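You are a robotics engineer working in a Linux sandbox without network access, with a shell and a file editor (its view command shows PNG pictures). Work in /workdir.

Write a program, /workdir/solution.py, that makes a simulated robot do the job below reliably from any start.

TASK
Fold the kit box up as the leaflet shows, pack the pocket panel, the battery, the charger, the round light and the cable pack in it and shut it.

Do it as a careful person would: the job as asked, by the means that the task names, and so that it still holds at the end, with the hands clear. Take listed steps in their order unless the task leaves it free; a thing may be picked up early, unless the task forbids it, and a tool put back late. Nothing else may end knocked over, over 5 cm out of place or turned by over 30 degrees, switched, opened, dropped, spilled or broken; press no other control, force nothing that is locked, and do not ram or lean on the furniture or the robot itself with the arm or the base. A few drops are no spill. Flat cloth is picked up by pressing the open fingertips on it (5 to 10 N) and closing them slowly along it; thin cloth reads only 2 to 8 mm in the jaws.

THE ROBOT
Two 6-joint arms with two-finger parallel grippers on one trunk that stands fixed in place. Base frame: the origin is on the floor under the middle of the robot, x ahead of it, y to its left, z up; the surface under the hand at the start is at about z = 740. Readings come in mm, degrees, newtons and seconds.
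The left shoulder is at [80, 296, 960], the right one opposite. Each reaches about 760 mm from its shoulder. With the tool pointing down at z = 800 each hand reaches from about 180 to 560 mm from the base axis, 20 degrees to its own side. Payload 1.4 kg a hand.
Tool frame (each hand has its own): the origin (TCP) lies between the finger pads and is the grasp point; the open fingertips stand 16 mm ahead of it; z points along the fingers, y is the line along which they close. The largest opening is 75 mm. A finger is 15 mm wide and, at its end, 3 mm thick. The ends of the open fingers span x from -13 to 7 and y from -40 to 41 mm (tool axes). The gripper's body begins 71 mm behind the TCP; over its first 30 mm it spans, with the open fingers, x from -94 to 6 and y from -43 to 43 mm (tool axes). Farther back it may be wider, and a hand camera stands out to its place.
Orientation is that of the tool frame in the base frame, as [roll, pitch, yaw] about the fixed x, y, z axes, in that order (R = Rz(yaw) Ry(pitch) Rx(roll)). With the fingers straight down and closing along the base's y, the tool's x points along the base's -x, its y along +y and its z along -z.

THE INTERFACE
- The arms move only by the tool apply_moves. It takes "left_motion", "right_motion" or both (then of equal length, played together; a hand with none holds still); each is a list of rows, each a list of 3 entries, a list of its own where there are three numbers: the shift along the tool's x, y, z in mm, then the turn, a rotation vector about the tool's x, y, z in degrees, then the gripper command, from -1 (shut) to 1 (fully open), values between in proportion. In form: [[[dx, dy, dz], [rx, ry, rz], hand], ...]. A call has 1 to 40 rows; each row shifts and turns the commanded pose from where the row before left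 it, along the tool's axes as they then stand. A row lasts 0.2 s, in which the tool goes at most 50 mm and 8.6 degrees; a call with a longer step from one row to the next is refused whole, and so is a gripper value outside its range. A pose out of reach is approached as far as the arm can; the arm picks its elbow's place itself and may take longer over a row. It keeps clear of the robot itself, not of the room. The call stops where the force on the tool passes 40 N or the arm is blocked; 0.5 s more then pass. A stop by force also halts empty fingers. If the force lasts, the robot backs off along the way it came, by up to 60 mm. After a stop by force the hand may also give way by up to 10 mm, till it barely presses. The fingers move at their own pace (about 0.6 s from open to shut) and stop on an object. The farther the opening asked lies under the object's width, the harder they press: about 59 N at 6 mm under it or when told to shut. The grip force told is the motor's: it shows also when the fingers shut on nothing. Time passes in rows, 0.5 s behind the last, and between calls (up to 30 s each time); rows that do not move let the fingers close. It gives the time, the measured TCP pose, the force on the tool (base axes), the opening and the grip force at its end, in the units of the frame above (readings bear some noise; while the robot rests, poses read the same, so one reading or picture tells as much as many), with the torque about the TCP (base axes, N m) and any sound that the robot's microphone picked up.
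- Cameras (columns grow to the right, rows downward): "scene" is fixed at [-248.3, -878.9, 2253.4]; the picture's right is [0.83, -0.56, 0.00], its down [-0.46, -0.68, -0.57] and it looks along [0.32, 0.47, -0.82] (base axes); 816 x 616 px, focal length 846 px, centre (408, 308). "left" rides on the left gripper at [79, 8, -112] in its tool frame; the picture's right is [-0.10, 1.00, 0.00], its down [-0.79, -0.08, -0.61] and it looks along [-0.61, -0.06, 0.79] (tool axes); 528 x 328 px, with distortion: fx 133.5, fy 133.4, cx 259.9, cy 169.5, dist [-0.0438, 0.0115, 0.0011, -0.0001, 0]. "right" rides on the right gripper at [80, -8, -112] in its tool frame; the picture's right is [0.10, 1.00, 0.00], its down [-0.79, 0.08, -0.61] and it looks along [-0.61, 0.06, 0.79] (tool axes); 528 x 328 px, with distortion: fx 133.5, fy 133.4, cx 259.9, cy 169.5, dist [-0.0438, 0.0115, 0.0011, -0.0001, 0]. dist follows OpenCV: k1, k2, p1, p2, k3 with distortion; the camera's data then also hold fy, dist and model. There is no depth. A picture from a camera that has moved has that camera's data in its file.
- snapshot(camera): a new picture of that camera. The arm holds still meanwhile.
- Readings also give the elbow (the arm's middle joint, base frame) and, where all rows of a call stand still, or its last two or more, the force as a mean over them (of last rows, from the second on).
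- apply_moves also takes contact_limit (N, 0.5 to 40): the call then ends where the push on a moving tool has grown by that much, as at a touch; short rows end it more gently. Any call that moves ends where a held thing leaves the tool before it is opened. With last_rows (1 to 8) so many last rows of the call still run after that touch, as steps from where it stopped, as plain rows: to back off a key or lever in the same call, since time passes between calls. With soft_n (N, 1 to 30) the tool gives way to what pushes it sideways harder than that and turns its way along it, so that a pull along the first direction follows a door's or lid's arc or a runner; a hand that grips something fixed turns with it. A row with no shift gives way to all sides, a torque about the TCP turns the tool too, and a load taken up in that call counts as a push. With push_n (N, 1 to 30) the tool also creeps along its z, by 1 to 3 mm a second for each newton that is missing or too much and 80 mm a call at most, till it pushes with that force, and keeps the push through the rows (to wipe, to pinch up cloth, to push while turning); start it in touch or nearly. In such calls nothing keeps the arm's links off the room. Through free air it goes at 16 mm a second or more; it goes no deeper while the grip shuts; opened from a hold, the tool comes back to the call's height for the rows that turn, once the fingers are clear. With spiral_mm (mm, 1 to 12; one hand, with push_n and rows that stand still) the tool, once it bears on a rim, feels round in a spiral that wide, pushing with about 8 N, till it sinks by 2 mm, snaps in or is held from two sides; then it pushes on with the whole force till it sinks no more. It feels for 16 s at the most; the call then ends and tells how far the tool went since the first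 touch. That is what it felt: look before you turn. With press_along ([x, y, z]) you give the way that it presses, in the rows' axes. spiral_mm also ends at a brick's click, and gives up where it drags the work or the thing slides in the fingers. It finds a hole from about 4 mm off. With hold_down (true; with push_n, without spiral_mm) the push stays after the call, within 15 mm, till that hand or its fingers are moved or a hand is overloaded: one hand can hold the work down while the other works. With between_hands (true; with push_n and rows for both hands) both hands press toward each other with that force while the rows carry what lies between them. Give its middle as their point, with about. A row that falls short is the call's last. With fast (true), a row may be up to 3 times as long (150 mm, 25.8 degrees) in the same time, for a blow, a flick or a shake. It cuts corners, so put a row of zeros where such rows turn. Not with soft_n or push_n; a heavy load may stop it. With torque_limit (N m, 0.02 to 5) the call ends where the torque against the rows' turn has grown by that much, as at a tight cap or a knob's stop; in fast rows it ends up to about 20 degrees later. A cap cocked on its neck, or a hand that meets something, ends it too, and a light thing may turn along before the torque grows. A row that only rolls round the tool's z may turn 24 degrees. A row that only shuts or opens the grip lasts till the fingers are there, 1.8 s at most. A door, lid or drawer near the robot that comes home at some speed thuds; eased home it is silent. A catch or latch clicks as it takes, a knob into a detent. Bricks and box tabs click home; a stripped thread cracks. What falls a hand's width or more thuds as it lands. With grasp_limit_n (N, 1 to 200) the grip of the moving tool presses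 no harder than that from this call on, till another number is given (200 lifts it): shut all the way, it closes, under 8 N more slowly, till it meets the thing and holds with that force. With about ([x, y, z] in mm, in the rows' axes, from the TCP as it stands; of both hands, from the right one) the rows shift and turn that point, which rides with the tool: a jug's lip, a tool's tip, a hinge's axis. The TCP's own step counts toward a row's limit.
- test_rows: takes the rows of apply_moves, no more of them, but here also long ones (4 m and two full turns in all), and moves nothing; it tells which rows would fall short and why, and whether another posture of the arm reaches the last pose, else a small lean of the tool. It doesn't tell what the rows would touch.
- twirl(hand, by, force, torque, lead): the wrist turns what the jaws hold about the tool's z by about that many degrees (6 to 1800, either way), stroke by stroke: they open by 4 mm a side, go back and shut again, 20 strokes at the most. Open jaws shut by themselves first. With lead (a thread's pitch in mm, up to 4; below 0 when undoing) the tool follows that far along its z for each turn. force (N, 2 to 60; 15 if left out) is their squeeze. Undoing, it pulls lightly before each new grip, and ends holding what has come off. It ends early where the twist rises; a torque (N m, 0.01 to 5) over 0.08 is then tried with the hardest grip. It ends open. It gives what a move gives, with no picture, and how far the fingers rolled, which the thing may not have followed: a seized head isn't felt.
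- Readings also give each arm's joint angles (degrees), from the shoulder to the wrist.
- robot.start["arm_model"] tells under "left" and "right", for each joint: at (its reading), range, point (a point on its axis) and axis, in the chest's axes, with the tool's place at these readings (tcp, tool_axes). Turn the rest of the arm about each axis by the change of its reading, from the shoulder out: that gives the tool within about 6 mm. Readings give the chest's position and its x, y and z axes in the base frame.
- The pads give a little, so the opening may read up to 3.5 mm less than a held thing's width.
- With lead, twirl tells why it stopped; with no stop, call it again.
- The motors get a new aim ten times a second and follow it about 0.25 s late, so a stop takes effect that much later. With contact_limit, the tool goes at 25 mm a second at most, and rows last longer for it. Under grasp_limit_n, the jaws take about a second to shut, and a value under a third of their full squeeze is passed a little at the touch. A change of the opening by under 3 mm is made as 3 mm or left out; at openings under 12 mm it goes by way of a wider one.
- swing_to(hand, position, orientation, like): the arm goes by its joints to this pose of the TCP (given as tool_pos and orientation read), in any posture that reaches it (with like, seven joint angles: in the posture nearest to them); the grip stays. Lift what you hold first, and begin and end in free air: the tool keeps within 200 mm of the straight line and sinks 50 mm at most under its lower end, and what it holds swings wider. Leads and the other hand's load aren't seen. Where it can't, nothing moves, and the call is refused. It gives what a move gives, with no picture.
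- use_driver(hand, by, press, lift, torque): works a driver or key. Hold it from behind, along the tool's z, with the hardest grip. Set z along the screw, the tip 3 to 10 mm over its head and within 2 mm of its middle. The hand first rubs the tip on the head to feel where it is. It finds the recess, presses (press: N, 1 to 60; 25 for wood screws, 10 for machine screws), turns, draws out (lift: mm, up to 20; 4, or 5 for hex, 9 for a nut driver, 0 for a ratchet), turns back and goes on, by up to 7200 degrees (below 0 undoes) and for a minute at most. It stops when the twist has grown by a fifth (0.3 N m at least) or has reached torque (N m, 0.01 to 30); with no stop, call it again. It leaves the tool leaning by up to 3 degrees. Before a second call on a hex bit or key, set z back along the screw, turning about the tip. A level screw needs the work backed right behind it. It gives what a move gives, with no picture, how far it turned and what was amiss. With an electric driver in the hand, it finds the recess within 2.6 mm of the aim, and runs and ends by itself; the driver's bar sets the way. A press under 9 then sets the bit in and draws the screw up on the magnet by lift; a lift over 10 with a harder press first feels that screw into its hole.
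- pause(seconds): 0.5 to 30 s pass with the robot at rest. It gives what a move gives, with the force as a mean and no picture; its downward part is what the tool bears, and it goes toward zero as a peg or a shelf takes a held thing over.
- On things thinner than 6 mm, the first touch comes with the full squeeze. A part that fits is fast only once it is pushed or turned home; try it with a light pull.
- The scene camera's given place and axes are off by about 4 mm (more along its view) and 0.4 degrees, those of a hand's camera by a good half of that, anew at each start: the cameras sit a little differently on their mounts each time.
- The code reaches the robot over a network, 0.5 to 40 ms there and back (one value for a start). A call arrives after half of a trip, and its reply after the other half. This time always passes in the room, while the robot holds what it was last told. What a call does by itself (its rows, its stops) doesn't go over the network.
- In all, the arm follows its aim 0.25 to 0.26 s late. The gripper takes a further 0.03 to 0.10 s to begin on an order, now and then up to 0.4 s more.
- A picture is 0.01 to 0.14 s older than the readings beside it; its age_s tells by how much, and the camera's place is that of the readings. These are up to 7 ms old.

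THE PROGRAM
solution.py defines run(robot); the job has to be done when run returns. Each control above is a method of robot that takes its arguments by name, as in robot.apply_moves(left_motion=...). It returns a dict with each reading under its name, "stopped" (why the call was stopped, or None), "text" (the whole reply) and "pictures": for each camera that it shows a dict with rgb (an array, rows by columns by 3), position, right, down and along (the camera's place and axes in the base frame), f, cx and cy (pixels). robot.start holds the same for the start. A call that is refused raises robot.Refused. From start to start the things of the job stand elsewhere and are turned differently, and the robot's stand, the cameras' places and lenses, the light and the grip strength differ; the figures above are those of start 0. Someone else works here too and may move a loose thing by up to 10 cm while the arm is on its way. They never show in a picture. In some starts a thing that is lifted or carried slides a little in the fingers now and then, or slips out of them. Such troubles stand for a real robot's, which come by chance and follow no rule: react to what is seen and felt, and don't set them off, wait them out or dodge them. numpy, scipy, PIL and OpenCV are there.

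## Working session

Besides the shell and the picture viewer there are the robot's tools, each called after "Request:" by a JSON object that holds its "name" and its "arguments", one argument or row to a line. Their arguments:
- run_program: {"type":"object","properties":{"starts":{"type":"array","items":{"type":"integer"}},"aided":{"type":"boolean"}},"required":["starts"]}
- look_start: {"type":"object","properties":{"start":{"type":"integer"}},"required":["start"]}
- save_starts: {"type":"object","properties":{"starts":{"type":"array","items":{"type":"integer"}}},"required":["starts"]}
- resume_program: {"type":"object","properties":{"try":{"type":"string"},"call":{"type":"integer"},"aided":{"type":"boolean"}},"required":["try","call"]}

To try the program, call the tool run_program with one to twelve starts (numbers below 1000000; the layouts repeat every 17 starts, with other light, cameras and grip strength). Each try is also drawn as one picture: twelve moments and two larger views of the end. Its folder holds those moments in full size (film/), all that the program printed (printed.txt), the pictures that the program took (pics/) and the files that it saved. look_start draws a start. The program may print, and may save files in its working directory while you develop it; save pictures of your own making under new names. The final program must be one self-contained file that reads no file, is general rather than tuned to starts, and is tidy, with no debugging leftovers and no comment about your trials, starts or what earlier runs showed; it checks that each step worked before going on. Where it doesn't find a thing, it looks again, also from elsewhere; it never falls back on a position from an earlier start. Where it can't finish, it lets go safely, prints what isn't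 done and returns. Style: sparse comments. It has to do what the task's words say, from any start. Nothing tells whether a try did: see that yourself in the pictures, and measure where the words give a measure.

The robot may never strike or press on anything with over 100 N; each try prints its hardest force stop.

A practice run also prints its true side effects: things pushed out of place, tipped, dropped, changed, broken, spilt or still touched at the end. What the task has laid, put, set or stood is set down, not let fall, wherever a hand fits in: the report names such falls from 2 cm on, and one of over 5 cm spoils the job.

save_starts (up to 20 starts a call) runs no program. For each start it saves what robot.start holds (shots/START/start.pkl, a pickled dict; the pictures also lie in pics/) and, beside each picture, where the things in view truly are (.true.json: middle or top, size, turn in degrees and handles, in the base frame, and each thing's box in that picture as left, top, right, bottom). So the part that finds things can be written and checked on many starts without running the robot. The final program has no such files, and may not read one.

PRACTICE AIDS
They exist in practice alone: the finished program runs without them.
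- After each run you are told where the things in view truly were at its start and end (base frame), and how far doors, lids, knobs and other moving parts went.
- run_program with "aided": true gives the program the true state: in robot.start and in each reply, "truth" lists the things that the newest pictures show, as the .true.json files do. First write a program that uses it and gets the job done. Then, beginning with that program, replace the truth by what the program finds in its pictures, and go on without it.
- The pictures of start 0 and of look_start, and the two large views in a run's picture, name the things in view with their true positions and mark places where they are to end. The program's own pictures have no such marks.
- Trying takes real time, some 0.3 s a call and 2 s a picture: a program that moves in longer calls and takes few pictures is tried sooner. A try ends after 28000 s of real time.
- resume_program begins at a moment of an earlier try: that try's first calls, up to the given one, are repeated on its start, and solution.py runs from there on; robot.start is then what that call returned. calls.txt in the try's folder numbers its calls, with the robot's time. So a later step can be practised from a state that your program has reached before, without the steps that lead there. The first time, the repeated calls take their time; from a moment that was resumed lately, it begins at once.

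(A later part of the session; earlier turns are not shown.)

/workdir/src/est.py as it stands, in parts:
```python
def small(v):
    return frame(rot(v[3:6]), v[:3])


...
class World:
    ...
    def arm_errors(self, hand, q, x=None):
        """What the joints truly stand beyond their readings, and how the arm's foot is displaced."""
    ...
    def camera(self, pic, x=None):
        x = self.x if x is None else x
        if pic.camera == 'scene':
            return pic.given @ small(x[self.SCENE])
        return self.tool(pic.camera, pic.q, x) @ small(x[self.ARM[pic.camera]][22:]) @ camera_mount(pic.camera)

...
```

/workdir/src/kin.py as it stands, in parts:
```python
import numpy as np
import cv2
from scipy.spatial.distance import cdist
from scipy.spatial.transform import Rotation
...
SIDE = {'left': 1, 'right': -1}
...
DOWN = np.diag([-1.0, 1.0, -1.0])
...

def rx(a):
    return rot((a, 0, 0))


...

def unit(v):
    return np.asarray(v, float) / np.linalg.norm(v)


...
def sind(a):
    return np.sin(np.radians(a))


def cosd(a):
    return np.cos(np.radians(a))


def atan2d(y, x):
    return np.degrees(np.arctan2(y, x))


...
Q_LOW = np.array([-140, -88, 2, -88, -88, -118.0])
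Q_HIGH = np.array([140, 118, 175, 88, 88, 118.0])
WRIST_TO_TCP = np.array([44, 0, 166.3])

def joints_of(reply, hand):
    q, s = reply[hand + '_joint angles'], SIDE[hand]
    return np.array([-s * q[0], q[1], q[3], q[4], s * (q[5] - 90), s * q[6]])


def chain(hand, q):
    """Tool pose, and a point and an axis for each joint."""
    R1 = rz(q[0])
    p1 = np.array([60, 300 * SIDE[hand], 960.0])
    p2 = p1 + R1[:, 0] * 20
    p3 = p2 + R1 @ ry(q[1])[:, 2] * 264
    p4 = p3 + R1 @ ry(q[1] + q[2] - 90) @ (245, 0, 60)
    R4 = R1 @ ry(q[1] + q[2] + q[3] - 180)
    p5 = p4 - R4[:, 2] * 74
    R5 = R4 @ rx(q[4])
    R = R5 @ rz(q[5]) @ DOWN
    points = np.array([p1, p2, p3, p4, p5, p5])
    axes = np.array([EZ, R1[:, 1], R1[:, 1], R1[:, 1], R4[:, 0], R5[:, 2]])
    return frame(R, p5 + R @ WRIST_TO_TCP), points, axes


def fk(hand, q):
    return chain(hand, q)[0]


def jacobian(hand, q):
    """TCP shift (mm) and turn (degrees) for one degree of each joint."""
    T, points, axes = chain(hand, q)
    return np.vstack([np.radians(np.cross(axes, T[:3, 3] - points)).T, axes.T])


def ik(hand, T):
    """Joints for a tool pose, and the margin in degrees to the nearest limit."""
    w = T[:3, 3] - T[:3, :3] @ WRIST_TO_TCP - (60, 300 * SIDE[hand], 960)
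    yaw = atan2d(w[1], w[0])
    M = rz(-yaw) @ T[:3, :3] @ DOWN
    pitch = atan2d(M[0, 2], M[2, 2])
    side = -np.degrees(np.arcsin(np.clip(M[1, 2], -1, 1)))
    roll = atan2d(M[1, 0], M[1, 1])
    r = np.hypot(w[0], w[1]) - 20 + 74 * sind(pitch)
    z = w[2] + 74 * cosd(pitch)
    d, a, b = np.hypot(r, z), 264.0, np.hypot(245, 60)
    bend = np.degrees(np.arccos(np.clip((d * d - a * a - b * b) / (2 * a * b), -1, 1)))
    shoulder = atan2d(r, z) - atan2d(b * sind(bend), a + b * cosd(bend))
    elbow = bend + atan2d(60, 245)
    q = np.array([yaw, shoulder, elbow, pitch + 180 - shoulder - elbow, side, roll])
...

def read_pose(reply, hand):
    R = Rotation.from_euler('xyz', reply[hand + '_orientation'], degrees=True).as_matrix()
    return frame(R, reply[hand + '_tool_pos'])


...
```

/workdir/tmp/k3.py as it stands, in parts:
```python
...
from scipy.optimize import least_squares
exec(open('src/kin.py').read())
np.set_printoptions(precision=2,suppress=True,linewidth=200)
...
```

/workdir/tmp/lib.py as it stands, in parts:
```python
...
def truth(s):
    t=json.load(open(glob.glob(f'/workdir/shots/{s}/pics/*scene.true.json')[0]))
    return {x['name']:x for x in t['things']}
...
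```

```bash
cd /workdir && cat src/est.py src/ctl.py
```

```text
def small(v):
    return frame(rot(v[3:6]), v[:3])


def camera_mount(hand):
    s = SIDE[hand]
    right, along = unit([-0.0973 * s, 0.9953, 0]), unit([-0.6091, -0.05955 * s, 0.7908])
    return frame(np.array([right, np.cross(along, right), along]).T, (79.5, 7.85 * s, -112))


class Picture:
    def __init__(self, camera, data, q=None, opening=None):
        self.camera, self.data, self.q, self.opening = camera, data, q, opening
        self.rgb = cv2.GaussianBlur(data['rgb'].astype('f4'), (0, 0), 0.6)
        u, _, v = np.linalg.svd(np.array([data['right'], data['down'], data['along']]).T)
        self.given = frame(u @ v, data['position'])
        self.focal = np.array([data['f'], data.get('fy', data['f'])])
        self.centre = np.array([data['cx'], data['cy']]) - 0.5
        self.dist = np.array(data.get('dist', np.zeros(5)), float)

    def project(self, X):
        z = np.maximum(X[..., 2], 1e-3)
        x, y = X[..., 0] / z, X[..., 1] / z
        k1, k2, p1, p2, k3 = self.dist
        r = np.minimum(x * x + y * y, 9)
        d = 1 + r * (k1 + r * (k2 + r * k3))
        bent = [x * d + 2 * p1 * x * y + p2 * (r + 2 * x * x), y * d + p1 * (r + 2 * y * y) + 2 * p2 * x * y]
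        return np.stack(bent, -1) * self.focal + self.centre

    def rays(self, pixels):
        X = np.concatenate([(pixels - self.centre) / self.focal, np.ones(pixels.shape[:-1] + (1,))], -1)
        for _ in range(8 if self.dist.any() else 0):
            X[..., :2] += 0.8 * (pixels - self.project(X)) / self.focal
        return X / np.linalg.norm(X, axis=-1, keepdims=True)

    def shows(self, pixels, border=3):
        return ((pixels > border) & (pixels < np.array(self.rgb.shape[1::-1]) - 1 - border)).all(-1)

    def sample(self, pixels):
        return cv2.remap(self.rgb, pixels.astype('f4'), None, cv2.INTER_LINEAR)


def warmth(rgb):
    return (rgb[..., 0] - rgb[..., 2]) / (rgb[..., 0] + rgb[..., 2] + 10)


class World:
    """A Kalman filter over the errors of both arms and all cameras, the box's pose and its folds."""
    ARM = {'left': slice(0, 28), 'right': slice(28, 56)}
    SCENE, BOX, FOLDS = slice(56, 62), slice(62, 68), slice(68, 82)
    # joint offsets, play, sag, the arm's foot, the camera's mount
    PLAY = np.array([0.15, 0.04, 0.04, 0.08, 0.12, 0.2])
    ARM_SPREAD = np.r_[1.5, 1.5, 1.5, 3, 3, 3, PLAY, 0.08, 0.1, 0.3, 0.5, 6, 6, 6, 1, 1, 1, 3, 2, 3, 0.3, 0.3, 0.3]
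    SAG = np.array([0.03, 0.05, 0.35, 0.8])

    def __init__(self):
        self.x = np.zeros(82)
        spread = np.r_[self.ARM_SPREAD, self.ARM_SPREAD, 4, 4, 9, 0.35, 0.35, 0.35, np.zeros(20)]
        self.P = np.diag(spread ** 2 + 1e-6)

    def arm_errors(self, hand, q, x=None):
        """What the joints truly stand beyond their readings, and how the arm's foot is displaced."""
        e = (self.x if x is None else x)[self.ARM[hand]]
        T, points, axes = chain(hand, q)
        masses = np.array([1.47, 0.98, 0.47, 1.1])
        centres = np.array([points[1:3].mean(0), points[2:4].mean(0), points[4], apply(T, (-44, 0, -105))])
        beyond = e[:6] + e[6:12]
        for j in range(1, 5):
            arm = masses[j - 1:] @ (centres[j - 1:] - points[j])
            beyond[j] += (self.SAG[j - 1] + e[11 + j]) * 9.81e-3 * (arm[0] * axes[j, 1] - arm[1] * axes[j, 0])
        return beyond, frame(None, points[0]) @ small(e[16:22]) @ frame(None, -points[0])

    def tool(self, hand, q, x=None):
        beyond, foot = self.arm_errors(hand, q, x)
        return foot @ fk(hand, q + beyond)

    def joints_for(self, hand, T):
        """The readings at which the tool truly is at T, and their margin."""
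        beyond, foot = self.arm_errors(hand, ik(hand, T)[0])
        q, margin = ik(hand, inv(foot) @ T)
        return q - beyond, slack(q - beyond) + margin - slack(q)

    def camera(self, pic, x=None):
        x = self.x if x is None else x
        if pic.camera == 'scene':
            return pic.given @ small(x[self.SCENE])
        return self.tool(pic.camera, pic.q, x) @ small(x[self.ARM[pic.camera]][22:]) @ camera_mount(pic.camera)

    def box(self, x=None):
        b = (self.x if x is None else x)[self.BOX]
        return frame(rz(b[5]) @ rot((b[3], b[4], 0)), b[:3] + (0, 0, TABLE))

    def fold(self, name):
        return self.x[self.FOLDS][CREASES.index(name)]

    def reset(self, index, value, spread):
        index = np.arange(82)[index]
        self.x[index] = value
        self.P[index, :] = 0
        self.P[:, index] = 0
        self.P[index, index] = np.square(spread) + 1e-6

    def expect(self, name, angle, spread):
        self.reset(self.FOLDS.start + CREASES.index(name), angle, spread)

    def loosen(self, shift, turn):
        self.P[self.BOX, self.BOX] += np.diag(np.square([shift, shift, 0, 0, 0, turn]))

    def arm_moved(self, hand):
        start = self.ARM[hand].start
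        self.reset(slice(start + 6, start + 12), 0, self.PLAY)

    def view(self, pic):
        """The box in the camera's frame, and how that pose and the folds change with the state."""
        M = inv(self.camera(pic)) @ self.box()
        G = np.zeros((20, 82))
        G[6:, self.FOLDS] = np.eye(14)
        for i in np.r_[self.ARM.get(pic.camera, self.SCENE), self.BOX]:
            x = self.x.copy()
            x[i] += 0.01
            D = inv(M) @ inv(self.camera(pic, x)) @ self.box(x)
            G[:6, i] = np.r_[D[:3, 3], np.degrees([D[2, 1], D[0, 2], D[1, 0]])] / 0.01
        return M, G

    def absorb(self, pic, reach=None):
        """Fit the box's outline to a picture. Gives the number of edge points that agree."""
        M, G = self.view(pic)
        S = G @ self.P @ G.T + 1e-8 * np.eye(20)
        fit = fit_outline(pic, M, self.x[self.FOLDS], S, reach)
        if fit is None:
            return 0
        pose, folds, information, pull, count = fit
        prior = self.x.copy()
        for _ in range(2):
            D = inv(M) @ pose
            miss = np.r_[D[:3, 3], rotvec(D[:3, :3]), folds - self.x[self.FOLDS]] + G @ (self.x - prior)
            gain = self.P @ G.T @ np.linalg.inv(np.eye(20) + information @ G @ self.P @ G.T)
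            self.x = prior + gain @ (information @ miss + pull)
            P = self.P - gain @ information @ G @ self.P
            M, G = self.view(pic)
        self.P = (P + P.T) / 2
        return count


def visible_edges(pic, M, folds):
    """Outline points that the camera sees: pixels, outward normals, what lies behind, and their derivatives."""
    local = panel_poses(folds)
    poses = np.array([M @ local[name] for name in NAMES])
    R, t = poses[EDGE_OWNER, :3, :3], poses[EDGE_OWNER, :3, 3]
    X = np.einsum('nij,nj->ni', R, EDGE_POINTS) + t
    out, up = np.einsum('nij,nj->ni', R, EDGE_NORMALS), R[:, :, 2]
    from_above, rim_seen = ((X + up * CARD / 2) * up).sum(1) < 0, (X * out).sum(1) < 0
    X = X + up * np.where(rim_seen, np.where(from_above, 1, CARD - 1), np.where(from_above, CARD, 0))[:, None]
    u = pic.project(X)
    keep = (X[:, 2] > 15) & pic.shows(u)
    X, u, out, up, from_above, owner = (a[keep] for a in (X, u, out, up, from_above, EDGE_OWNER))
    along = pic.project(X + 0.3 * np.cross(up, out)) - u
    n = along[:, ::-1] * (-1, 1) * np.where(from_above, 1, -1)[:, None]
    n /= np.linalg.norm(n, axis=1, keepdims=True) + 1e-12
    behind, far = cast(poses, pic.rays(np.vstack([u + 1.5 * n, u + 3.5 * n, u - 0.5 * n])))
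    behind, far = behind.reshape(3, -1), far.reshape(3, -1)
    seen = far.min(0) > np.linalg.norm(X, axis=1) - 6
    slope = np.stack([((pic.project(X + 0.1 * e) - u) * n).sum(1) * 10 for e in np.eye(3)], 1)
    J = np.zeros((len(X), 20))
    J[:, :3] = slope @ M[:3, :3]
    J[:, 3:6] = np.radians(np.cross(X - M[:3, 3], slope)) @ M[:3, :3]
    for k, name in enumerate(NAMES):
        own = owner == k
        while name != 'base':
            parent, point, axis, _ = PANELS[name]
            T = poses[NAMES.index(name)]
            J[own, 5 + NAMES.index(name)] = np.radians(np.cross(X[own] - apply(T, point), slope[own]) @ T[:3, :3] @ axis)
            name = parent
    return u[seen], n[seen], behind[:2].max(0)[seen], J[seen], owner[seen]


def find_edges(pic, u, n, reach):
    """Along each normal, the offset of the step from card to table, and whether there is one."""
    s = np.arange(-reach - 3, reach + 3.01, 0.5)
    rgb = pic.sample(u[:, None] + s[None, :, None] * n[:, None])
    colour, warm = rgb[..., 0] - rgb[..., 2], warmth(rgb)
    step = (colour[:, 5:-7] - colour[:, 7:-5]) * ((warm[:, :-12] > 0.1) & (warm[:, 12:] < -0.05))
    best, top = step.argmax(1), step.max(1)
    near = abs(np.arange(step.shape[1]) - best[:, None]) < 4
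    weight = np.clip(step - 0.6 * top[:, None], 0, None) * near
    return weight @ s[6:-6] / (weight.sum(1) + 1e-9), top > 6


def fit_outline(pic, M, folds, S, reach):
    prior = np.linalg.inv(S)
    d = np.zeros(20)
    for _ in range(12):
        u, n, behind, J, _ = visible_edges(pic, M @ small(d), folds + d[6:])
        u, n, J = u[behind < 0], n[behind < 0], J[behind < 0]
        if len(u) < 12:
            return None
        if reach is None:
            reach = np.clip(2.5 * np.percentile(np.sqrt(((J @ S) * J).sum(1)), 85), 4, 30)
        e, found = find_edges(pic, u, n, round(reach))
        J, e = J[found], e[found]
        move = np.zeros(20)
        for _ in range(8):
            w = 1 / (1 + ((e - J @ move) / max(0.5, reach / 5)) ** 2) ** 2 / 0.8 ** 2
            information = J.T @ (J * w[:, None])
            move = np.linalg.solve(information + prior, J.T @ (w * e) - prior @ d)
        d += move
        if reach <= 2.5:
            break
        reach = max(2.5, reach * 0.7)
    count = int((abs(e - J @ move) < 0.8).sum())
    if count < max(12, 0.6 * len(e)):
        return None
    return M @ small(d), folds + d[6:], information, prior @ d, count


class Failed(Exception):
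    pass


# Degrees that a joint yields for one N m: in its motor, and unread behind it.
GIVE = np.degrees(1 / np.array([300, 350, 300, 13, 13, 10.0]))
FLEX = np.array([0.03, 0.03, 0.05, 0.35, 0.8, 0.8])
TIP = np.array([0, 0, 16.0])
NO_FORCE = np.zeros(3)


class Station:
    """A pose of the tool, an opening, and a force to exert at a point of the tool."""

    def __init__(self, pose, opening, force=NO_FORCE, point=TIP):
        self.pose, self.opening, self.point = pose, opening, np.array(point, float)
        self.load = np.r_[force, np.cross(pose[:3, :3] @ self.point, force) / 1000]

    def raised(self, by):
        return Station(frame(None, (0, 0, by)) @ self.pose, self.opening, point=self.point)


class Arms:
    """Moves the tools to true poses, by way of the world's picture of the arms' errors."""

    def __init__(self, robot, world):
        self.robot, self.world, self.reply = robot, world, robot.start
        self.command = {h: read_pose(self.reply, h) for h in HANDS}
        self.opening = {h: min(75.0, self.reply[h + '_grip_width']) for h in HANDS}
        self.settled = {h: 1 for h in HANDS}
        self.station = {h: None for h in HANDS}
        self.heard = ''

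    def joints(self, hand):
        q = ik(hand, read_pose(self.reply, hand))[0]
        return q - FLEX / GIVE * (ik(hand, self.command[hand])[0] - q)

    def pose(self, hand):
        return self.world.tool(hand, self.joints(hand))

    def aim(self, hand):
        return self.station[hand] or Station(self.world.tool(hand, ik(hand, self.command[hand])[0]), self.opening[hand])

    def miss(self, hand):
        """How far the working point stands from its station."""
        aim = self.aim(hand)
        return apply(self.pose(hand), aim.point) - apply(aim.pose, aim.point)

    def force(self, hand):
        return np.array(self.reply[hand + '_ft_force'])

    def width(self, hand):
        return self.reply[hand + '_grip_width']

    def picture(self, camera):
        data = self.robot.snapshot(camera=camera)['pictures'][camera]
        if camera == 'scene':
            return Picture(camera, data)
        return Picture(camera, data, self.joints(camera), self.width(camera))

    def wait(self, seconds):
        self.reply = self.robot.pause(seconds=seconds)

    def play(self, tracks, free=False, **options):
        """tracks: for each hand, a commanded pose and an opening for each row. True if all rows ran."""
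        count = len(next(iter(tracks.values())))
        size = int(np.ceil(count / np.ceil(count / 40)))
        for first in range(0, count, size):
            motions = {}
            for hand, track in tracks.items():
                rows = motions[hand + '_motion'] = []
                for T, opening in track[first:first + size]:
                    D, grip = inv(self.command[hand]) @ T, float(np.clip(opening / 37.5 - 1, -1, 1))
                    rows.append([D[:3, 3].tolist(), rotvec(D[:3, :3]).tolist(), grip])
                    self.command[hand], self.opening[hand] = T, opening
                self.world.arm_moved(hand)
                self.station[hand] = None
            self.reply = self.robot.apply_moves(**motions, **options)
            self.heard += self.reply['text']
            self.robot.log[-1][2]['cmd'] = dict(self.command)  # DEV
            short = [h for h in HANDS if any(key.startswith(h + ' hand out of reach') for key in self.reply)]
            if short or self.reply['stopped']:
                print('!!', self.robot.n, self.reply['stopped'], [v for k, v in self.reply.items() if 'out of reach' in k])  # DEV
                for hand in tracks if self.reply['stopped'] else short:
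                    self.command[hand], self.settled[hand] = read_pose(self.reply, hand), 1
                return False
        for hand in tracks if free else ():
            self.settled[hand] = min(self.settled[hand] + 1, 8)
            self.command[hand] = between(self.command[hand], read_pose(self.reply, hand), 1 / self.settled[hand])
        return True

    def command_for(self, hand, T, load):
        """The joints to command so that the tool stands at T and exerts this load, and their margin."""
        q, margin = self.world.joints_for(hand, T)
        if load.any():
            q = q + jacobian(hand, q).T @ np.r_[np.degrees(load[:3]) / 1000, load[3:]] * (GIVE + FLEX)
        return q, min(margin, slack(q))

    def move(self, paths, step=12.0, turn=5.0, **options):
        """paths: for each hand, as many stations to pass on straight lines."""
        at = {h: self.aim(h) for h in paths}
        tracks = {h: [] for h in paths}
        for goals in zip(*paths.values()):
            count = 1
            for hand, goal in zip(paths, goals):
                d, a = gap(at[hand].pose, goal.pose)
                change = np.linalg.norm(goal.load - at[hand].load)
                count = max(count, np.ceil(d / step), np.ceil(a / turn + change / 5))
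            for hand, goal in zip(paths, goals):
                for t in np.arange(1, count + 1) / count:
                    load = at[hand].load * (1 - t) + goal.load * t
                    q, margin = self.command_for(hand, between(at[hand].pose, goal.pose, t), load)
                    if margin < -1:
                        print('reach', hand, q, margin, goal.pose[:3, 3])  # DEV
                        raise Failed(f'the {hand} hand does not reach')
                    tracks[hand].append((fk(hand, q), at[hand].opening * (1 - t) + goal.opening * t))
                at[hand] = goal
        done = self.play(tracks, **options)
        if done:
            self.station.update(at)
        return done

    def swing(self, routes, openings, step=45.0, turn=14.0):
        """Through free air, by way of these joint angles."""
        tracks = {h: [] for h in routes}
        at = {h: ik(h, self.command[h])[0] for h in routes}
        for goals in zip(*routes.values()):
            count, worst = 1, 2
            while worst > 1:
                count = int(np.ceil(count * worst))
                ease = (1 - np.cos(np.linspace(0, np.pi, count + 1))) / 4 + np.linspace(0, 0.5, count + 1)
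                poses = {h: [fk(h, at[h] + (q - at[h]) * t) for t in ease] for h, q in zip(routes, goals)}
                worst = max(max(d / step, a / turn) for p in poses.values() for d, a in map(gap, p, p[1:]))
            for hand, q in zip(routes, goals):
                tracks[hand] += [(T, openings[hand]) for T in poses[hand][1:]]
                at[hand] = q
        return self.play(tracks, free=True, fast=turn > 8.5)
```

```bash
cd /workdir && cat src/plan.py src/logr.py src/dev.py mk.py tmp/lib.py exp/e9.py
```

```text
def hand_balls():
    """x, y, z, radius, and the finger that the ball rides on."""
    balls = [(-44, 0, -115, 32, 0), (-44, 0, -166, 43, 0), (84, 0, -116, 24, 0), (45, 0, -112, 15, 0),
             (12, 0, -108, 15, 0)]
    for s in (-1, 1):
        balls += [(0, s, 11, 6, s), (-4, 3 * s, -5, 10, s), (-12, 5 * s, -28, 17, s), (-12, 13 * s, -55, 17, s),
                  (-42, 12 * s, -52, 18, s), (-72, 12 * s, -62, 16, s), (-16, 26 * s, -82, 22, 0), (-72, 26 * s, -82, 22, 0)]
    return np.array(balls, float)


HAND_BALLS = hand_balls()
RADII = np.r_[HAND_BALLS[:, 3], 45, 38, 38, 38, 38, 45]
BULKY = RADII > 12


def body(hand, q, opening):
    """Centres of the balls that cover a hand and its forearm."""
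    T, points, _ = chain(hand, q)
    local = HAND_BALLS[:, :3] + np.outer(HAND_BALLS[:, 4], EY * opening / 2)
    return np.vstack([apply(T, local), np.linspace(points[3], points[2], 6)])


def room_between(a, b):
    """The gap between two bodies, or the least gap between two sets of bodies."""
    a, b = np.reshape(a, (-1, 3)), np.reshape(b, (-1, 3))
    return (cdist(a, b) - np.resize(RADII, len(a))[:, None] - np.resize(RADII, len(b))).min()


def room_to_points(balls, points):
    if not len(points):
        return np.inf
    balls = np.reshape(balls, (-1, 3))
    return (cdist(balls, points).min(1) - np.resize(RADII, len(balls))).min()


def room_to_robot(balls):
    """The gap to the robot's chest plate and to the table."""
    balls = np.reshape(balls, (-1, len(RADII), 3))
    outside = np.maximum(abs(balls - (0, 0, 895)) - (130, 400, 25), 0)
    return min((np.linalg.norm(outside, axis=-1) - RADII).min(), (balls[..., 2] - RADII)[:, BULKY].min() - TABLE + 12)


def panel_samples(step=12.0):
    samples = {}
    for name, (_, _, _, outline) in PANELS.items():
        low, high = outline.min(0) + 0.5, outline.max(0) - 0.5
        grid = np.meshgrid(*[np.linspace(a, b, int((b - a) / step) + 2) for a, b in zip(low, high)], [CARD / 2])
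        grid = np.stack(grid, -1).reshape(-1, 3)
        samples[name] = grid[inside(outline, grid)]
    return samples


PANEL_SAMPLES = panel_samples()


def card_points(folds, without=()):
    """Points on the card that stands up, in the box's frame."""
    poses = panel_poses(folds)
    points = np.vstack([apply(poses[name], PANEL_SAMPLES[name]) for name in NAMES if name not in without])
    return points[points[:, 2] > 8]


def leanings(tilts, rolls):
    """Tool orientations: leaning to all sides by these angles, and rolled."""
    out = []
    for tilt in tilts:
        for heading in np.arange(0, 360, 30 if tilt > 25 else 45) if tilt else (0,):
            out += [(tilt, rot(rz(heading) @ EY * tilt) @ rz(roll) @ DOWN) for roll in rolls]
    return out


import pickle, time
np.set_printoptions(precision=1, suppress=True, linewidth=200)
class Logged:
    def __init__(s, robot):
        s.r = robot; s.start = robot.start; s.Refused = robot.Refused
        s.log = [('start', {}, s.strip(robot.start))]; s.n = 0; s.t0 = time.time()
        s.truth = {t['name']: t for t in robot.start.get('truth', [])}; s.fresh = set(s.truth)
    def strip(s, r):
        r = dict(r); r['pictures'] = {k: {a: b for a, b in v.items() if a != 'rgb'} for k, v in r.get('pictures', {}).items()}
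        return r
    def __getattr__(s, name):
        def f(**kw):
            r = getattr(s.r, name)(**kw); s.n += 1
            s.log.append((name, kw, s.strip(r)))
            s.fresh = set()
            for t in r.get('truth', []): s.truth[t['name']] = t; s.fresh.add(t['name'])
            return r
        return f
    def save(s):
        pickle.dump(s.log, open('log.pkl', 'wb')); print('real', round(time.time() - s.t0), 'cpu', round(time.process_time()))
    def state(s):
        if not s.truth: return ''
        b = s.truth['kit box']
        return f"#{s.n} box {' '.join(f'{v:.0f}' for v in b['centre'])} {b['yaw']:.0f} t{b['tilt']} " + ' '.join(''.join(w[0] for w in n.split()[2:]).replace('bw','BW').replace('fw','FW') + f"={s.truth[n]['now']:.{int(abs(s.truth[n]['now'])<10)}f}" for n in sorted(s.fresh) if 'now' in s.truth[n] and abs(s.truth[n]['now']) > .4)


import base64, zlib, traceback
class Dev:
    def __init__(s, robot):
        s.r = robot; s.w = World(); s.a = Arms(robot, s.w); s.marks = {}
        if STATE:
            d = pickle.loads(zlib.decompress(base64.b64decode(STATE)))
            s.w.x, s.w.P, s.a.command, s.a.opening, s.a.settled, robot.n = d[:6]
            for h, v in (d[6] if len(d) > 6 else {}).items():
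                s.a.station[h] = Station(np.eye(4)); s.a.station[h].__dict__ = v
    def mark(s, name):
        s.marks[name] = (s.r.n, base64.b64encode(zlib.compress(pickle.dumps((s.w.x, s.w.P, s.a.command, s.a.opening, s.a.settled, s.r.n, {h: v.__dict__ for h, v in s.a.station.items() if v})))).decode())
        print('MARK', name, s.r.n)
    def truebox(s):
        b = s.r.truth['kit box']; return np.array([*b['centre'][:2], 0, 0, 0, wrap(b['yaw'] + 180)])
    def calibrate(s):
        s.a.swing({h: (frame(DOWN, (280, SIDE[h] * 450, 960)), 75) for h in HANDS})
        s.w.reset(World.BOX, s.truebox(), [.3, .3, 0, 0, 0, .3])
        print('scene', s.w.absorb(s.a.picture('scene')))
        c = apply(s.w.box(), (0, -75, 0))
        for side, pitch, roll, z in [(0, 0, 0, 130), (25, -20, 80, 90), (0, -30, -80, 90), (30, 10, -60, 60), (-15, 0, 70, 60), (0, -35, 0, 60)]:
            goals = {}
            for h in HANDS:
                k = SIDE[h]; p = c + s.w.box()[:3, 1] * np.sign(s.w.box()[1, 1]) * k * 170 + (0, 0, z)
                yaw = atan2d(p[1] - 300 * k, p[0] - 60)
                T = frame(rz(yaw) @ ry(pitch) @ rx(-k * side) @ rz(-k * roll) @ DOWN, p)
                if ik(h, T)[1] > 5: goals[h] = (T, 75)
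            if goals: s.a.swing(goals)
            print([s.w.absorb(s.a.picture(h)) for h in goals], end=' ')
        np.set_printoptions(precision=2)
        for h in HANDS: print(h, s.w.x[World.ARM[h]][22:], np.sqrt(np.diag(s.w.P))[World.ARM[h]][22:])
        np.set_printoptions(precision=1)
        print(s.w.x[World.BOX], s.truebox())
        s.a.swing({h: (frame(DOWN, (330, SIDE[h] * 250, 900)), 75) for h in HANDS})
        s.mark('cal')
    def tell(s, tag='', hands=HANDS):
        B = inv(s.w.box())
        print(tag, s.r.state(), '|', ' | '.join(f"{h[0]} {apply(B @ s.a.pose(h), s.tip[h])} lag {B[:3,:3] @ s.a.lag(h)} F {B[:3,:3] @ s.a.force(h)} w{s.a.width(h):.0f}" for h in hands), *[l for l in s.a.reply['text'].split('\n') if 'click' in l or 'thud' in l or 'sound' in l])
    tip = {h: (0, 0, 16) for h in HANDS}
    def T(s, p, R, tip=(0, 0, 16)):
        return s.w.box() @ frame(R, p) @ frame(None, -np.array(tip, float))
    def S(s, p, R, o=None, F=(0, 0, 0), tip=(0, 0, 16)):
        return Station(s.T(p, R, tip), o, s.w.box()[:3, :3] @ F, tip)
    def sync(s): s.w.reset(World.BOX, s.truebox(), [.3, .3, 0, 0, 0, .3])
    def snap(s, *cams):
        for c in cams or ('scene', 'left', 'right'): s.a.picture(c)
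def run(robot):
    robot = Logged(robot); d = Dev(robot)
    try: main(d)
    except Exception: traceback.print_exc()
    finally: robot.save(); pickle.dump(d.marks, open('marks.pkl', 'wb'))
import sys,pickle,glob
# mk.py exp.py [run mark]
st=None
if len(sys.argv)>2:
    n,st=pickle.load(open(glob.glob(f'runs/{sys.argv[2]}*/marks.pkl')[0],'rb'))[sys.argv[3]];print('resume at call',n)
s=''.join(open(f'src/{f}.py').read() for f in ['kin','box','est','ctl','logr','dev'])+f'\nSTATE={st!r}\n'+open(sys.argv[1]).read()
compile(s,'solution.py','exec');open('solution.py','w').write(s)
import pickle,glob,json,sys
for f in ['kin','box','est','ctl','plan']: exec(open(f'/workdir/src/{f}.py').read())
np.set_printoptions(precision=1,suppress=True,linewidth=200)
def truth(s):
    t=json.load(open(glob.glob(f'/workdir/shots/{s}/pics/*scene.true.json')[0]))
    return {x['name']:x for x in t['things']}
def start(s): return pickle.load(open(f'/workdir/shots/{s}/start.pkl','rb'))
def truebox(s):
    b=truth(s)['kit box'];return frame(rz(b['yaw']+180),(*b['centre'][:2],740))
def main(d):
    a=d.a;Z=(0,0,0);Y=20
    tip=d.tip['left']=(0,-37.5,16)
    Rf=lambda t:ry(-t)@rz(-90)@DOWN
    Rh=ry(-10)@rx(40)@DOWN
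    H=(40,-40)
    def go(*ps,**k):
        ps=[(*p,75)[:4] for p in ps]
        a.move({'left':[d.S(p,Rf(t),o,F,(0,-o/2,16)) for p,F,t,o in ps],'right':[d.S((*H,4),Rh,0,(-p[1][0]*.8,0,-24)) for p in ps]},**k)
    def tell(tag):
        d.tell(tag,['left'])
    P=lambda f,r: (-101.5-r*cosd(f)-1.5*sind(f),Y,z0+1.5+r*sind(f)-1.5*cosd(f))
    F=lambda f,n,t:(n*cosd(f)+t*sind(f),0,-n*sind(f)+t*cosd(f))
    z0=0.3
    go((P(11,52),Z,15),(P(20,49),F(20,5,5),15),(P(30,46),F(30,5,6),15),(P(45,43),F(45,3,6.5),15),step=6);tell('45')
    last=45;d.tip['left']=(0,-15,16)
    for f,wait in ((90,0),(90,0),(90,10),(133,0),(133,0),(133,3),(133,10),(133,30)):
        go(*[(P(g,41),F(g,0,6 if g<110 else 5),10,30 if g>55 else 60) for g in np.linspace(last,f,8)],step=10); tell((f,wait))
        if wait: a.reply=d.r.pause(seconds=wait);tell('')
        last=f-75
        go(*[(P(g,41),F(g,0,n),10,30 if g>55 else 60) for g,n in zip(np.linspace(f,last,6),(4,3,2,1,0,0))],step=10); d.tell('  rel',[])
        last=f-45
    a.reply=d.r.pause(seconds=30);tell('30s')
    d.mark('end')
```

```bash
cd /workdir && ls runs/019_start7 runs/019_start7/film | head -40; cat exp/e8.py; cat mont.py; python3 - <<'E'
exec(open('tmp/lib.py').read())
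t=truth(7)
for k,v in t.items(): print(k,{a:b for a,b in v.items() if a not in('name','box')})
E
```

```text
runs/019_start7:
calls.txt
film
film.png
log.pkl
marks.pkl
printed.txt
solution.py

runs/019_start7/film:
00_22s.png
01_29s.png
02_41s.png
03_46s.png
04_52s.png
05_71s.png
06_76s.png
07_88s.png
08_101s.png
09_107s.png
10_171s.png
11_171s.png
def main(d):
    a=d.a;Z=(0,0,0);Y=20
    tip=d.tip['left']=(0,-37.5,16)
    Rf=lambda t:ry(-t)@rz(-90)@DOWN
    Rh=ry(-10)@rx(40)@DOWN
    H=(40,-40)
    def go(*ps,**k):
        ps=[(*p,75)[:4] for p in ps]
        a.move({'left':[d.S(p,Rf(t),o,F,(0,-o/2,16)) for p,F,t,o in ps],'right':[d.S((*H,4),Rh,0,(-p[1][0]*.8,0,-24)) for p in ps]},**k)
    def tell(tag):
        d.tell(tag,['left'])
    P=lambda f,r: (-101.5-r*cosd(f)-1.5*sind(f),Y,z0+1.5+r*sind(f)-1.5*cosd(f))
    F=lambda f,n,t:(n*cosd(f)+t*sind(f),0,-n*sind(f)+t*cosd(f))
    z0=0.3
    d.w.loosen(3,1);print(d.w.absorb(a.picture('left')),d.w.x[World.BOX])
    go((P(0,55),(0,0,-2),6),step=5);tell('down')
    z0=apply(inv(d.w.box())@a.pose('left'),tip)[2]
    go((P(0,53),(9,0,-1.5),6),(P(0,53),(9,0,-1),6),*[(P(f,53),F(f,9,min(5,f/3)),6) for f in (2,5,8,8)],(P(3,53),F(3,6,0),6),(P(2,53),Z,6),(P(2,55),Z,6),(P(0,55),(0,0,-2),10));tell('pre')
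    go((P(0,53),(8,0,-2),10),(P(0,53),(8,0,-1),10));tell('push')
    go(*[(P(f,53),F(f,8,min(5,f/3)),10) for f in (2,6,12,20,28)]);tell('lift')
    go((P(15,53),F(15,5,2),6),(P(10,53),F(10,1,0),6),(P(9,58),Z,6),(P(2,58),Z,15));tell('rel')
    d.mark('lifted')
    go((P(13,52),Z,15),(P(20,49),F(20,2,3),15),(P(30,46),F(30,2,4),15),(P(45,42),F(45,1,5),15),step=6);tell('45')
    last=45;d.tip['left']=(0,-15,16)
    for f in (60,90,110,130,150,165,180):
        go(*[(P(g,40),F(g,0,5),10,30 if g>55 else 60) for g in range(last,f+1,5)],step=6); tell(f)
        last=f
    for n in (10,15,20):
        go((P(180,40),(0,0,-n),10,30));tell(n)
    d.snap('left')
    go(*[(P(g,40),F(g,0,4),10,30) for g in range(170,59,-10)],step=8); d.tell('  rel',[])
    d.mark('end')
import sys,cv2,numpy as np,glob
# mont.py out cols scale files...
out,cols,sc=sys.argv[1],int(sys.argv[2]),float(sys.argv[3])
ims=[]
for f in sys.argv[4:]:
    crop=None
    if ':' in f: f,c=f.split(':'); crop=list(map(int,c.split(',')))
    im=cv2.imread(f)
    if crop: im=im[crop[1]:crop[3],crop[0]:crop[2]]
    im=cv2.resize(im,None,fx=sc,fy=sc,interpolation=cv2.INTER_CUBIC if sc>1 else cv2.INTER_AREA)
    im=(255*(im/255.)**.7).astype('u1')
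    cv2.putText(im,f.split('/')[-1][:-4],(3,14),0,.5,(0,255,255),1)
    ims.append(im)
H=max(i.shape[0] for i in ims);W=max(i.shape[1] for i in ims)
o=np.zeros((H*((len(ims)+cols-1)//cols),W*cols,3),'u1')
for k,i in enumerate(ims): o[k//cols*H:k//cols*H+i.shape[0],k%cols*W:k%cols*W+i.shape[1]]=i
cv2.imwrite(out,o)
kit box {'centre': [473.0, 50.0, 741.0], 'size': [203.0, 183.0, 3.0], 'yaw': 179.0, 'tilt': 0, 'foot_top_z': [740.0, 743.0]}
pocket panel {'centre': [641.0, -398.0, 748.0], 'size': [52.0, 110.0, 16.0], 'yaw': 122.0, 'tilt': 0, 'foot_top_z': [740.0, 756.0]}
kit box inside {'top': [473.0, 48.0, 743.0], 'size': [176.0, 146.0], 'yaw': 179.0}
battery {'centre': [412.0, -359.0, 749.0], 'size': [38.0, 68.0, 19.0], 'yaw': -60.0, 'tilt': 0, 'foot_top_z': [740.0, 759.0]}
charger {'centre': [467.0, 505.0, 749.0], 'size': [40.0, 56.0, 18.0], 'yaw': 126.0, 'tilt': 0, 'foot_top_z': [740.0, 758.0]}
round light {'centre': [622.0, 303.0, 749.0], 'size': [48.0, 48.0, 18.0], 'yaw': -10.0, 'tilt': 0, 'foot_top_z': [740.0, 758.0]}
cable pack {'centre': [352.0, 330.0, 749.0], 'size': [36.0, 60.0, 18.0], 'yaw': -107.0, 'tilt': 0, 'foot_top_z': [740.0, 758.0]}
kit box lid flap {'centre': [466.0, -290.0, 741.0], 'handles': [[466.0, -305.0, 741.0]], 'moves': 'turns', 'axis': [-1.0, 0.02, 0.0], 'pivot': [466.0, -268.0, 741.0], 'now': 0.0, 'shut_open': [90.0, 0.0]}
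kit box right lid wing {'centre': [350.0, -182.0, 741.0], 'handles': [[334.0, -194.0, 741.0]], 'moves': 'turns', 'axis': [0.02, 1.0, 0.0], 'pivot': [371.0, -179.0, 741.0], 'now': 0.0, 'shut_open': [90.0, 0.0]}
kit box lid {'centre': [468.0, -181.0, 741.0], 'moves': 'turns', 'axis': [-1.0, 0.02, 0.0], 'pivot': [470.0, -95.0, 741.0], 'now': 0.0, 'shut_open': [90.0, 0.0]}
kit box inner wall {'centre': [477.0, 227.0, 741.0], 'handles': [[478.0, 246.0, 741.0]], 'moves': 'turns', 'axis': [1.0, -0.02, 0.0], 'pivot': [477.0, 201.0, 741.0], 'now': -0.0, 'shut_open': [90.0, 0.0]}
kit box right front ear {'centre': [348.0, 170.0, 741.0], 'handles': [[353.0, 193.0, 741.0]], 'moves': 'turns', 'axis': [1.0, -0.02, 0.0], 'pivot': [347.0, 141.0, 741.0], 'now': -0.0, 'shut_open': [90.0, 0.0]}
kit box right back ear {'centre': [343.0, -65.0, 741.0], 'handles': [[347.0, -87.0, 741.0]], 'moves': 'turns', 'axis': [-1.0, 0.02, 0.0], 'pivot': [343.0, -35.0, 741.0], 'now': 0.0, 'shut_open': [90.0, 0.0]}
```

View /workdir/start0/pics/000_scene.png

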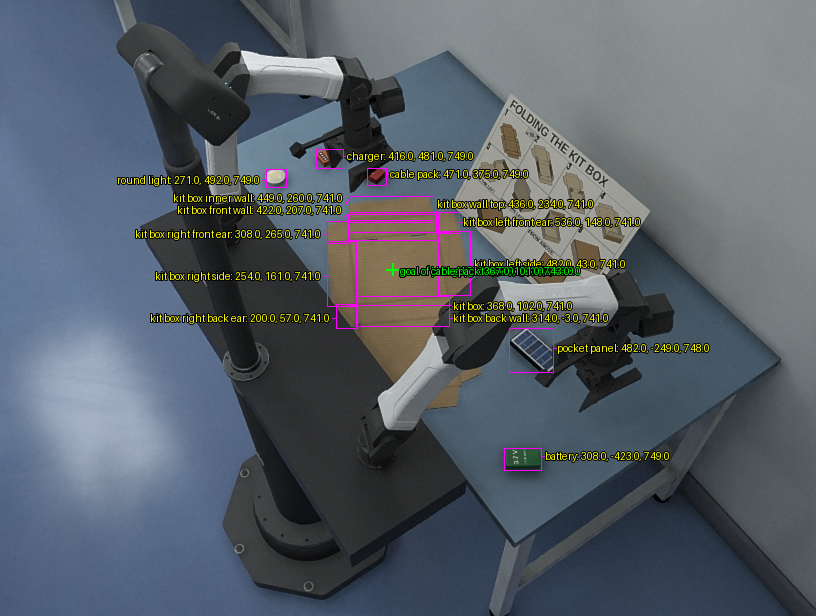

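```bash
cd /workdir && cp -r src tmp/src_old && python3 - <<'E'
import re
s=open('src/kin.py').read()
a=s.index('def rx(a):');b=s.index('def unit(v):')
s=s[:a]+'''def about(axis, angle):
    angle, i, j = np.radians(angle), (axis + 1) % 3, (axis + 2) % 3
    R = np.zeros(np.shape(angle) + (3, 3))
    R[..., axis, axis] = 1
    R[..., i, i] = R[..., j, j] = np.cos(angle)
    R[..., j, i] = np.sin(angle)
    R[..., i, j] = -R[..., j, i]
    return R


rx, ry, rz = (partial(about, axis) for axis in range(3))


def frame(R=None, p=(0, 0, 0)):
    R = np.eye(3) if R is None else R
    T = np.zeros(np.broadcast_shapes(R.shape[:-2], np.shape(p)[:-1]) + (4, 4))
    T[..., :3, :3], T[..., :3, 3], T[..., 3, 3] = R, p, 1
    return T


def inv(T):
    return frame(T[:3, :3].T, -T[:3, :3].T @ T[:3, 3])


def apply(T, p):
    return np.asarray(p, float) @ T[:3, :3].T + T[:3, 3]


'''+s[b:]
s='from functools import partial\nfrom itertools import product\n\n'+s.replace('import numpy as np\nimport cv2','import cv2\nimport numpy as np')
a=s.index('def joints_of');b=s.index('def read_pose')
s=s[:a]+'''def chain(hand, q):
    """Tool pose, and a point and an axis for each joint."""
    q = np.moveaxis(q, -1, 0)
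    R1 = rz(q[0])
    p1 = R1[..., 2] * 960 + (60, 300 * SIDE[hand], 0)
    p2 = p1 + R1[..., 0] * 20
    p3 = p2 + (R1 @ ry(q[1]))[..., 2] * 264
    p4 = p3 + R1 @ ry(q[1] + q[2] - 90) @ (245, 0, 60)
    R4 = R1 @ ry(q[1] + q[2] + q[3] - 180)
    p5 = p4 - R4[..., 2] * 74
    R5 = R4 @ rx(q[4])
    R = R5 @ rz(q[5]) @ DOWN
    points = np.stack([p1, p2, p3, p4, p5, p5], -2)
    axes = np.stack([R1[..., 2], R1[..., 1], R1[..., 1], R1[..., 1], R4[..., 0], R5[..., 2]], -2)
    return frame(R, p5 + R @ WRIST_TO_TCP), points, axes


def fk(hand, q):
    return chain(hand, q)[0]


def ik(hand, T):
    """Joints for a tool pose; beyond the arm's reach the elbow is given as over-stretched."""
    R = T[..., :3, :3]
    x, y, z = np.moveaxis(T[..., :3, 3] - R @ WRIST_TO_TCP - (60, 300 * SIDE[hand], 960), -1, 0)
    yaw = atan2d(y, x)
    M = rz(-yaw) @ R @ DOWN
    pitch = atan2d(M[..., 0, 2], M[..., 2, 2])
    side = -np.degrees(np.arcsin(np.clip(M[..., 1, 2], -1, 1)))
    roll = atan2d(M[..., 1, 0], M[..., 1, 1])
    r, z = np.hypot(x, y) - 20 + 74 * sind(pitch), z + 74 * cosd(pitch)
    d, a, b = np.hypot(r, z), 264.0, np.hypot(245, 60)
    bend = np.degrees(np.arccos(np.clip((d * d - a * a - b * b) / (2 * a * b), -1, 1)))
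    shoulder = atan2d(r, z) - atan2d(b * sind(bend), a + b * cosd(bend))
    elbow = bend + atan2d(60, 245) - np.maximum(d - a - b, 0) / 2
    return np.stack([yaw, shoulder, elbow, pitch + 180 - shoulder - elbow, side, roll], -1)


def slack(q):
    """The margin in degrees to the nearest limit of a joint or of the reach."""
    bend = q[..., 2] - 13.8
    stretch = np.where(bend > 0, 258 * (1 - cosd(bend / 2)), bend) - 1.5
    return np.minimum(np.minimum(q - Q_LOW, Q_HIGH - q).min(-1), stretch)


'''+s[b:]
open('src/kin.py','w').write(s)

s=open('src/est.py').read()
a=s.index('    def arm_errors');b=s.index('    def camera(self')
s=s[:a]+'''    def arm_errors(self, hand, q, x=None):
        """What the joints truly stand beyond their readings, and how the arm's foot is displaced."""
        e = (self.x if x is None else x)[self.ARM[hand]]
        T, points, axes = chain(hand, q)
        gripper = T[..., None, :3, :] @ (-44, 0, -105, 1)
        centres = np.concatenate([(points[..., 1:3, :] + points[..., 2:4, :]) / 2, points[..., 4:5, :], gripper], -2)
        beyond = np.zeros_like(q) + e[:6] + e[6:12]
        for j in range(1, 5):
            lever = self.MASSES[j - 1:] @ (centres[..., j - 1:, :] - points[..., j:j + 1, :])
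            torque = 9.81e-3 * (lever[..., 0] * axes[..., j, 1] - lever[..., 1] * axes[..., j, 0])
            beyond[..., j] += (self.SAG[j - 1] + e[11 + j]) * torque
        foot = frame(None, (60, 300 * SIDE[hand], 960))
        return beyond, foot @ small(e[16:22]) @ inv(foot)

    def tool(self, hand, q, x=None):
        beyond, foot = self.arm_errors(hand, q, x)
        return foot @ fk(hand, q + beyond)

    def joints_for(self, hand, T):
        """The readings at which the tool truly is at T."""
        beyond, foot = self.arm_errors(hand, ik(hand, T))
        return ik(hand, inv(foot) @ T) - beyond

    def margin(self, hand, q):
        return np.minimum(slack(q), slack(q + self.x[self.ARM[hand]][2] * np.eye(6)[2]))

'''+s[b:]
s=s.replace("    SAG = np.array([0.03, 0.05, 0.35, 0.8])\n","    SAG = np.array([0.03, 0.05, 0.35, 0.8])\n    MASSES = np.array([1.47, 0.98, 0.47, 1.1])\n")
open('src/est.py','w').write(s)
E
python3 - <<'E'
import time
o={};n={}
for f in ['kin','box','est']: exec(open(f'/workdir/tmp/src_old/{f}.py').read(),o);exec(open(f'/workdir/src/{f}.py').read(),n)
import numpy as np
q=np.array([[10,20,80,50,10,30.],[-20,30,60,70,-20,60]])
w0,w1=o['World'](),n['World']();w0.x=np.random.randn(82);w1.x=w0.x
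T=w1.tool('left',q);print(abs(T[1]-w0.tool('left',q[1])).max(), w1.joints_for('left',T)-q, w1.margin('left',q))
for w in (w0,w1):
    t=time.time()
    for i in range(200): w.tool('left',q[0])
    print((time.time()-t)/200)
E
cat runs/019_start7/printed.txt | head -30; cat runs/018_start7/printed.txt | head -12
```

```text
5.551115123125783e-17 [[ 1.06581410e-14  8.75722736e-02  3.65101914e-01 -5.09215377e-02
   2.92086774e-02 -1.06581410e-14]
 [-7.10542736e-15  2.79270937e-02  1.91764693e-01 -5.47755883e-02
   1.91231024e-02  1.42108547e-14]] [38. 18.]
0.0012094748020172119
0.0007027781009674072
45 #29 box 474 50 741 179 t0 rs=36 | l [-146.4   19.8   29.7] lag [-37.7   7.9 -14.2] F [-11.7   0.3   0.1] w75
(90, 0) #30 box 474 50 741 178 t0 rs=100 | l [-95.1  21.2  43.8] lag [-17.9   7.9  -5.6] F [-6.2  2.6 -0. ] w30
  rel #31 box 474 50 741 178 t0 rs=49 | 
(90, 0) #32 box 474 50 741 178 t0 rs=104 | l [-91.7  17.   45. ] lag [-15.    4.1  -4.4] F [-4.9  1.6 -1.1] w30
  rel #33 box 474 50 741 178 t0 rs=53 | 
(90, 10) #34 box 474 50 741 178 t0 rs=103 | l [-92.5  17.4  44.8] lag [-15.6   4.3  -4.4] F [-6.7  3.7 -0.4] w31
 #35 box 474 50 741 178 t0 rs=104 | l [-91.6  17.3  45. ] lag [-14.8   4.3  -4.3] F [-2.5 -0.4  0.1] w31
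  rel #36 box 474 50 741 178 t0 rs=61 | 
(133, 0) #37 box 474 50 741 178 t0 rbe=-1.1 rfe=-1.1 rs=135 | l [-68.9  16.9  34.9] lag [-8.2  2.1  1.2] F [-4.3  1.   6.1] w31
  rel #38 box 474 50 741 178 t0 rbe=-1.3 rfe=-1.3 rs=69 | 
(133, 0) #39 box 474 50 741 178 t0 rbe=-4.4 rfe=-4.4 rs=137 | l [-64.8  14.9  36.5] lag [-5.1  0.4  2.6] F [-3.5 -0.3  6.8] w31
  rel #40 box 474 50 741 178 t0 rbe=-1.1 rfe=-1.1 rs=74 | 
(133, 3) #41 box 474 50 741 178 t0 rbe=-4.6 rfe=-4.6 rs=137 | l [-64.1  13.6  36.6] lag [-4.5 -0.7  2.7] F [-5.3  0.1  6.9] w31
 #42 box 474 50 741 178 t0 rbe=-5.9 rfe=-5.9 rs=138 | l [-63.9  13.6  36.6] lag [-4.4 -0.7  2.7] F [-2.7  0.2  5.3] w31
  rel #43 box 474 50 741 178 t0 rbe=-0.9 rfe=-1.0 rs=80 | 
(133, 10) #44 box 474 50 741 178 t0 rbe=-4.7 rfe=-4.7 rs=137 | l [-63.1  13.7  38. ] lag [-3.8 -0.5  3.8] F [-4.1  0.9  6.3] w30
 #45 box 474 50 741 178 t0 rbe=-6.5 rfe=-6.5 rs=138 | l [-62.8  13.5  38. ] lag [-3.6 -0.6  3.8] F [-1.8  0.9  5.8] w30
  rel #46 box 474 50 741 178 t0 rbe=-1.2 rfe=-1.2 rs=82 | 
(133, 30) #47 box 474 50 741 178 t0 rbe=-3.6 rfe=-3.7 rs=137 | l [-65.4  16.1  37. ] lag [-5.4  1.3  3.1] F [-1.7 -1.6  5.6] w31
 #48 box 474 51 741 178 t0 rbe=-6.1 rfe=-6.2 rs=138 | l [-65.1  16.2  36.4] lag [-5.1  1.4  2.6] F [-1.3 -0.9  5.4] w30
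  rel #49 box 474 51 741 178 t0 rbe=-0.9 rfe=-1.0 rs=82 | 
30s #50 box 474 51 741 178 t0 rbe=-0.9 rfe=-1.0 rs=82 | l [-125.4   19.8   35.5] lag [-0.5 -0.4 -0.1] F [-1.   0.7  0.9] w30
MARK end 50
real 95 cpu 3
127 [473.9  50.   -0.   -0.    0.   -1. ]
down #24 box 473 50 741 179 t0  | l [-156.5   19.7    0.1] lag [-0.1  0.9  0.7] F [-0.2  0.9  4.1] w75
pre #25 box 473 50 741 179 t0 rs=1.4 | l [-155.6   20.1    0.7] lag [0.9 0.9 1.5] F [ 1.7 -1.8  7.4] w75
push #26 box 473 50 741 179 t0 rs=1.4 | l [-155.8   21.3    0.4] lag [-33.2  11.5  -8.9] F [-9.8  1.4  2.7] w75
lift #27 box 473 50 741 179 t0 rs=28 | l [-150.1   20.8   24.8] lag [-38.8  11.9 -12.8] F [-9.   1.8 -2.5] w75
rel #28 box 473 50 741 179 t0 rs=10 | l [-159.8   19.2    1.3] lag [-0.2 -0.6 -0.9] F [ 0.6 -1.2 -1.2] w75
MARK lifted 28
45 #29 box 474 50 741 179 t0 rs=34 | l [-146.9   20.    29.1] lag [-29.8   5.5 -10.4] F [-11.1   2.6   0.2] w75
60 #30 box 475 51 741 178 t0 rs=48 | l [-135.3   21.9   36.4] lag [-29.4   7.4  -6.3] F [-5.6 -0.9  1.8] w31
90 #31 box 475 51 741 178 t0 rs=88 | l [-102.5   21.    43.7] lag [-20.2   6.9  -3.6] F [-7.6  3.2  3.2] w31
110 #32 box 475 51 741 178 t0 rs=113 | l [-84.5  21.1  41.2] lag [-14.7   6.7  -2.2] F [-6.2  2.1  2. ] w31
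130 #33 box 475 51 741 178 t0 rs=133 | l [-71.9  20.4  33.1] lag [-10.1   5.5  -1.4] F [-4.7  1.5  3. ] w31
```

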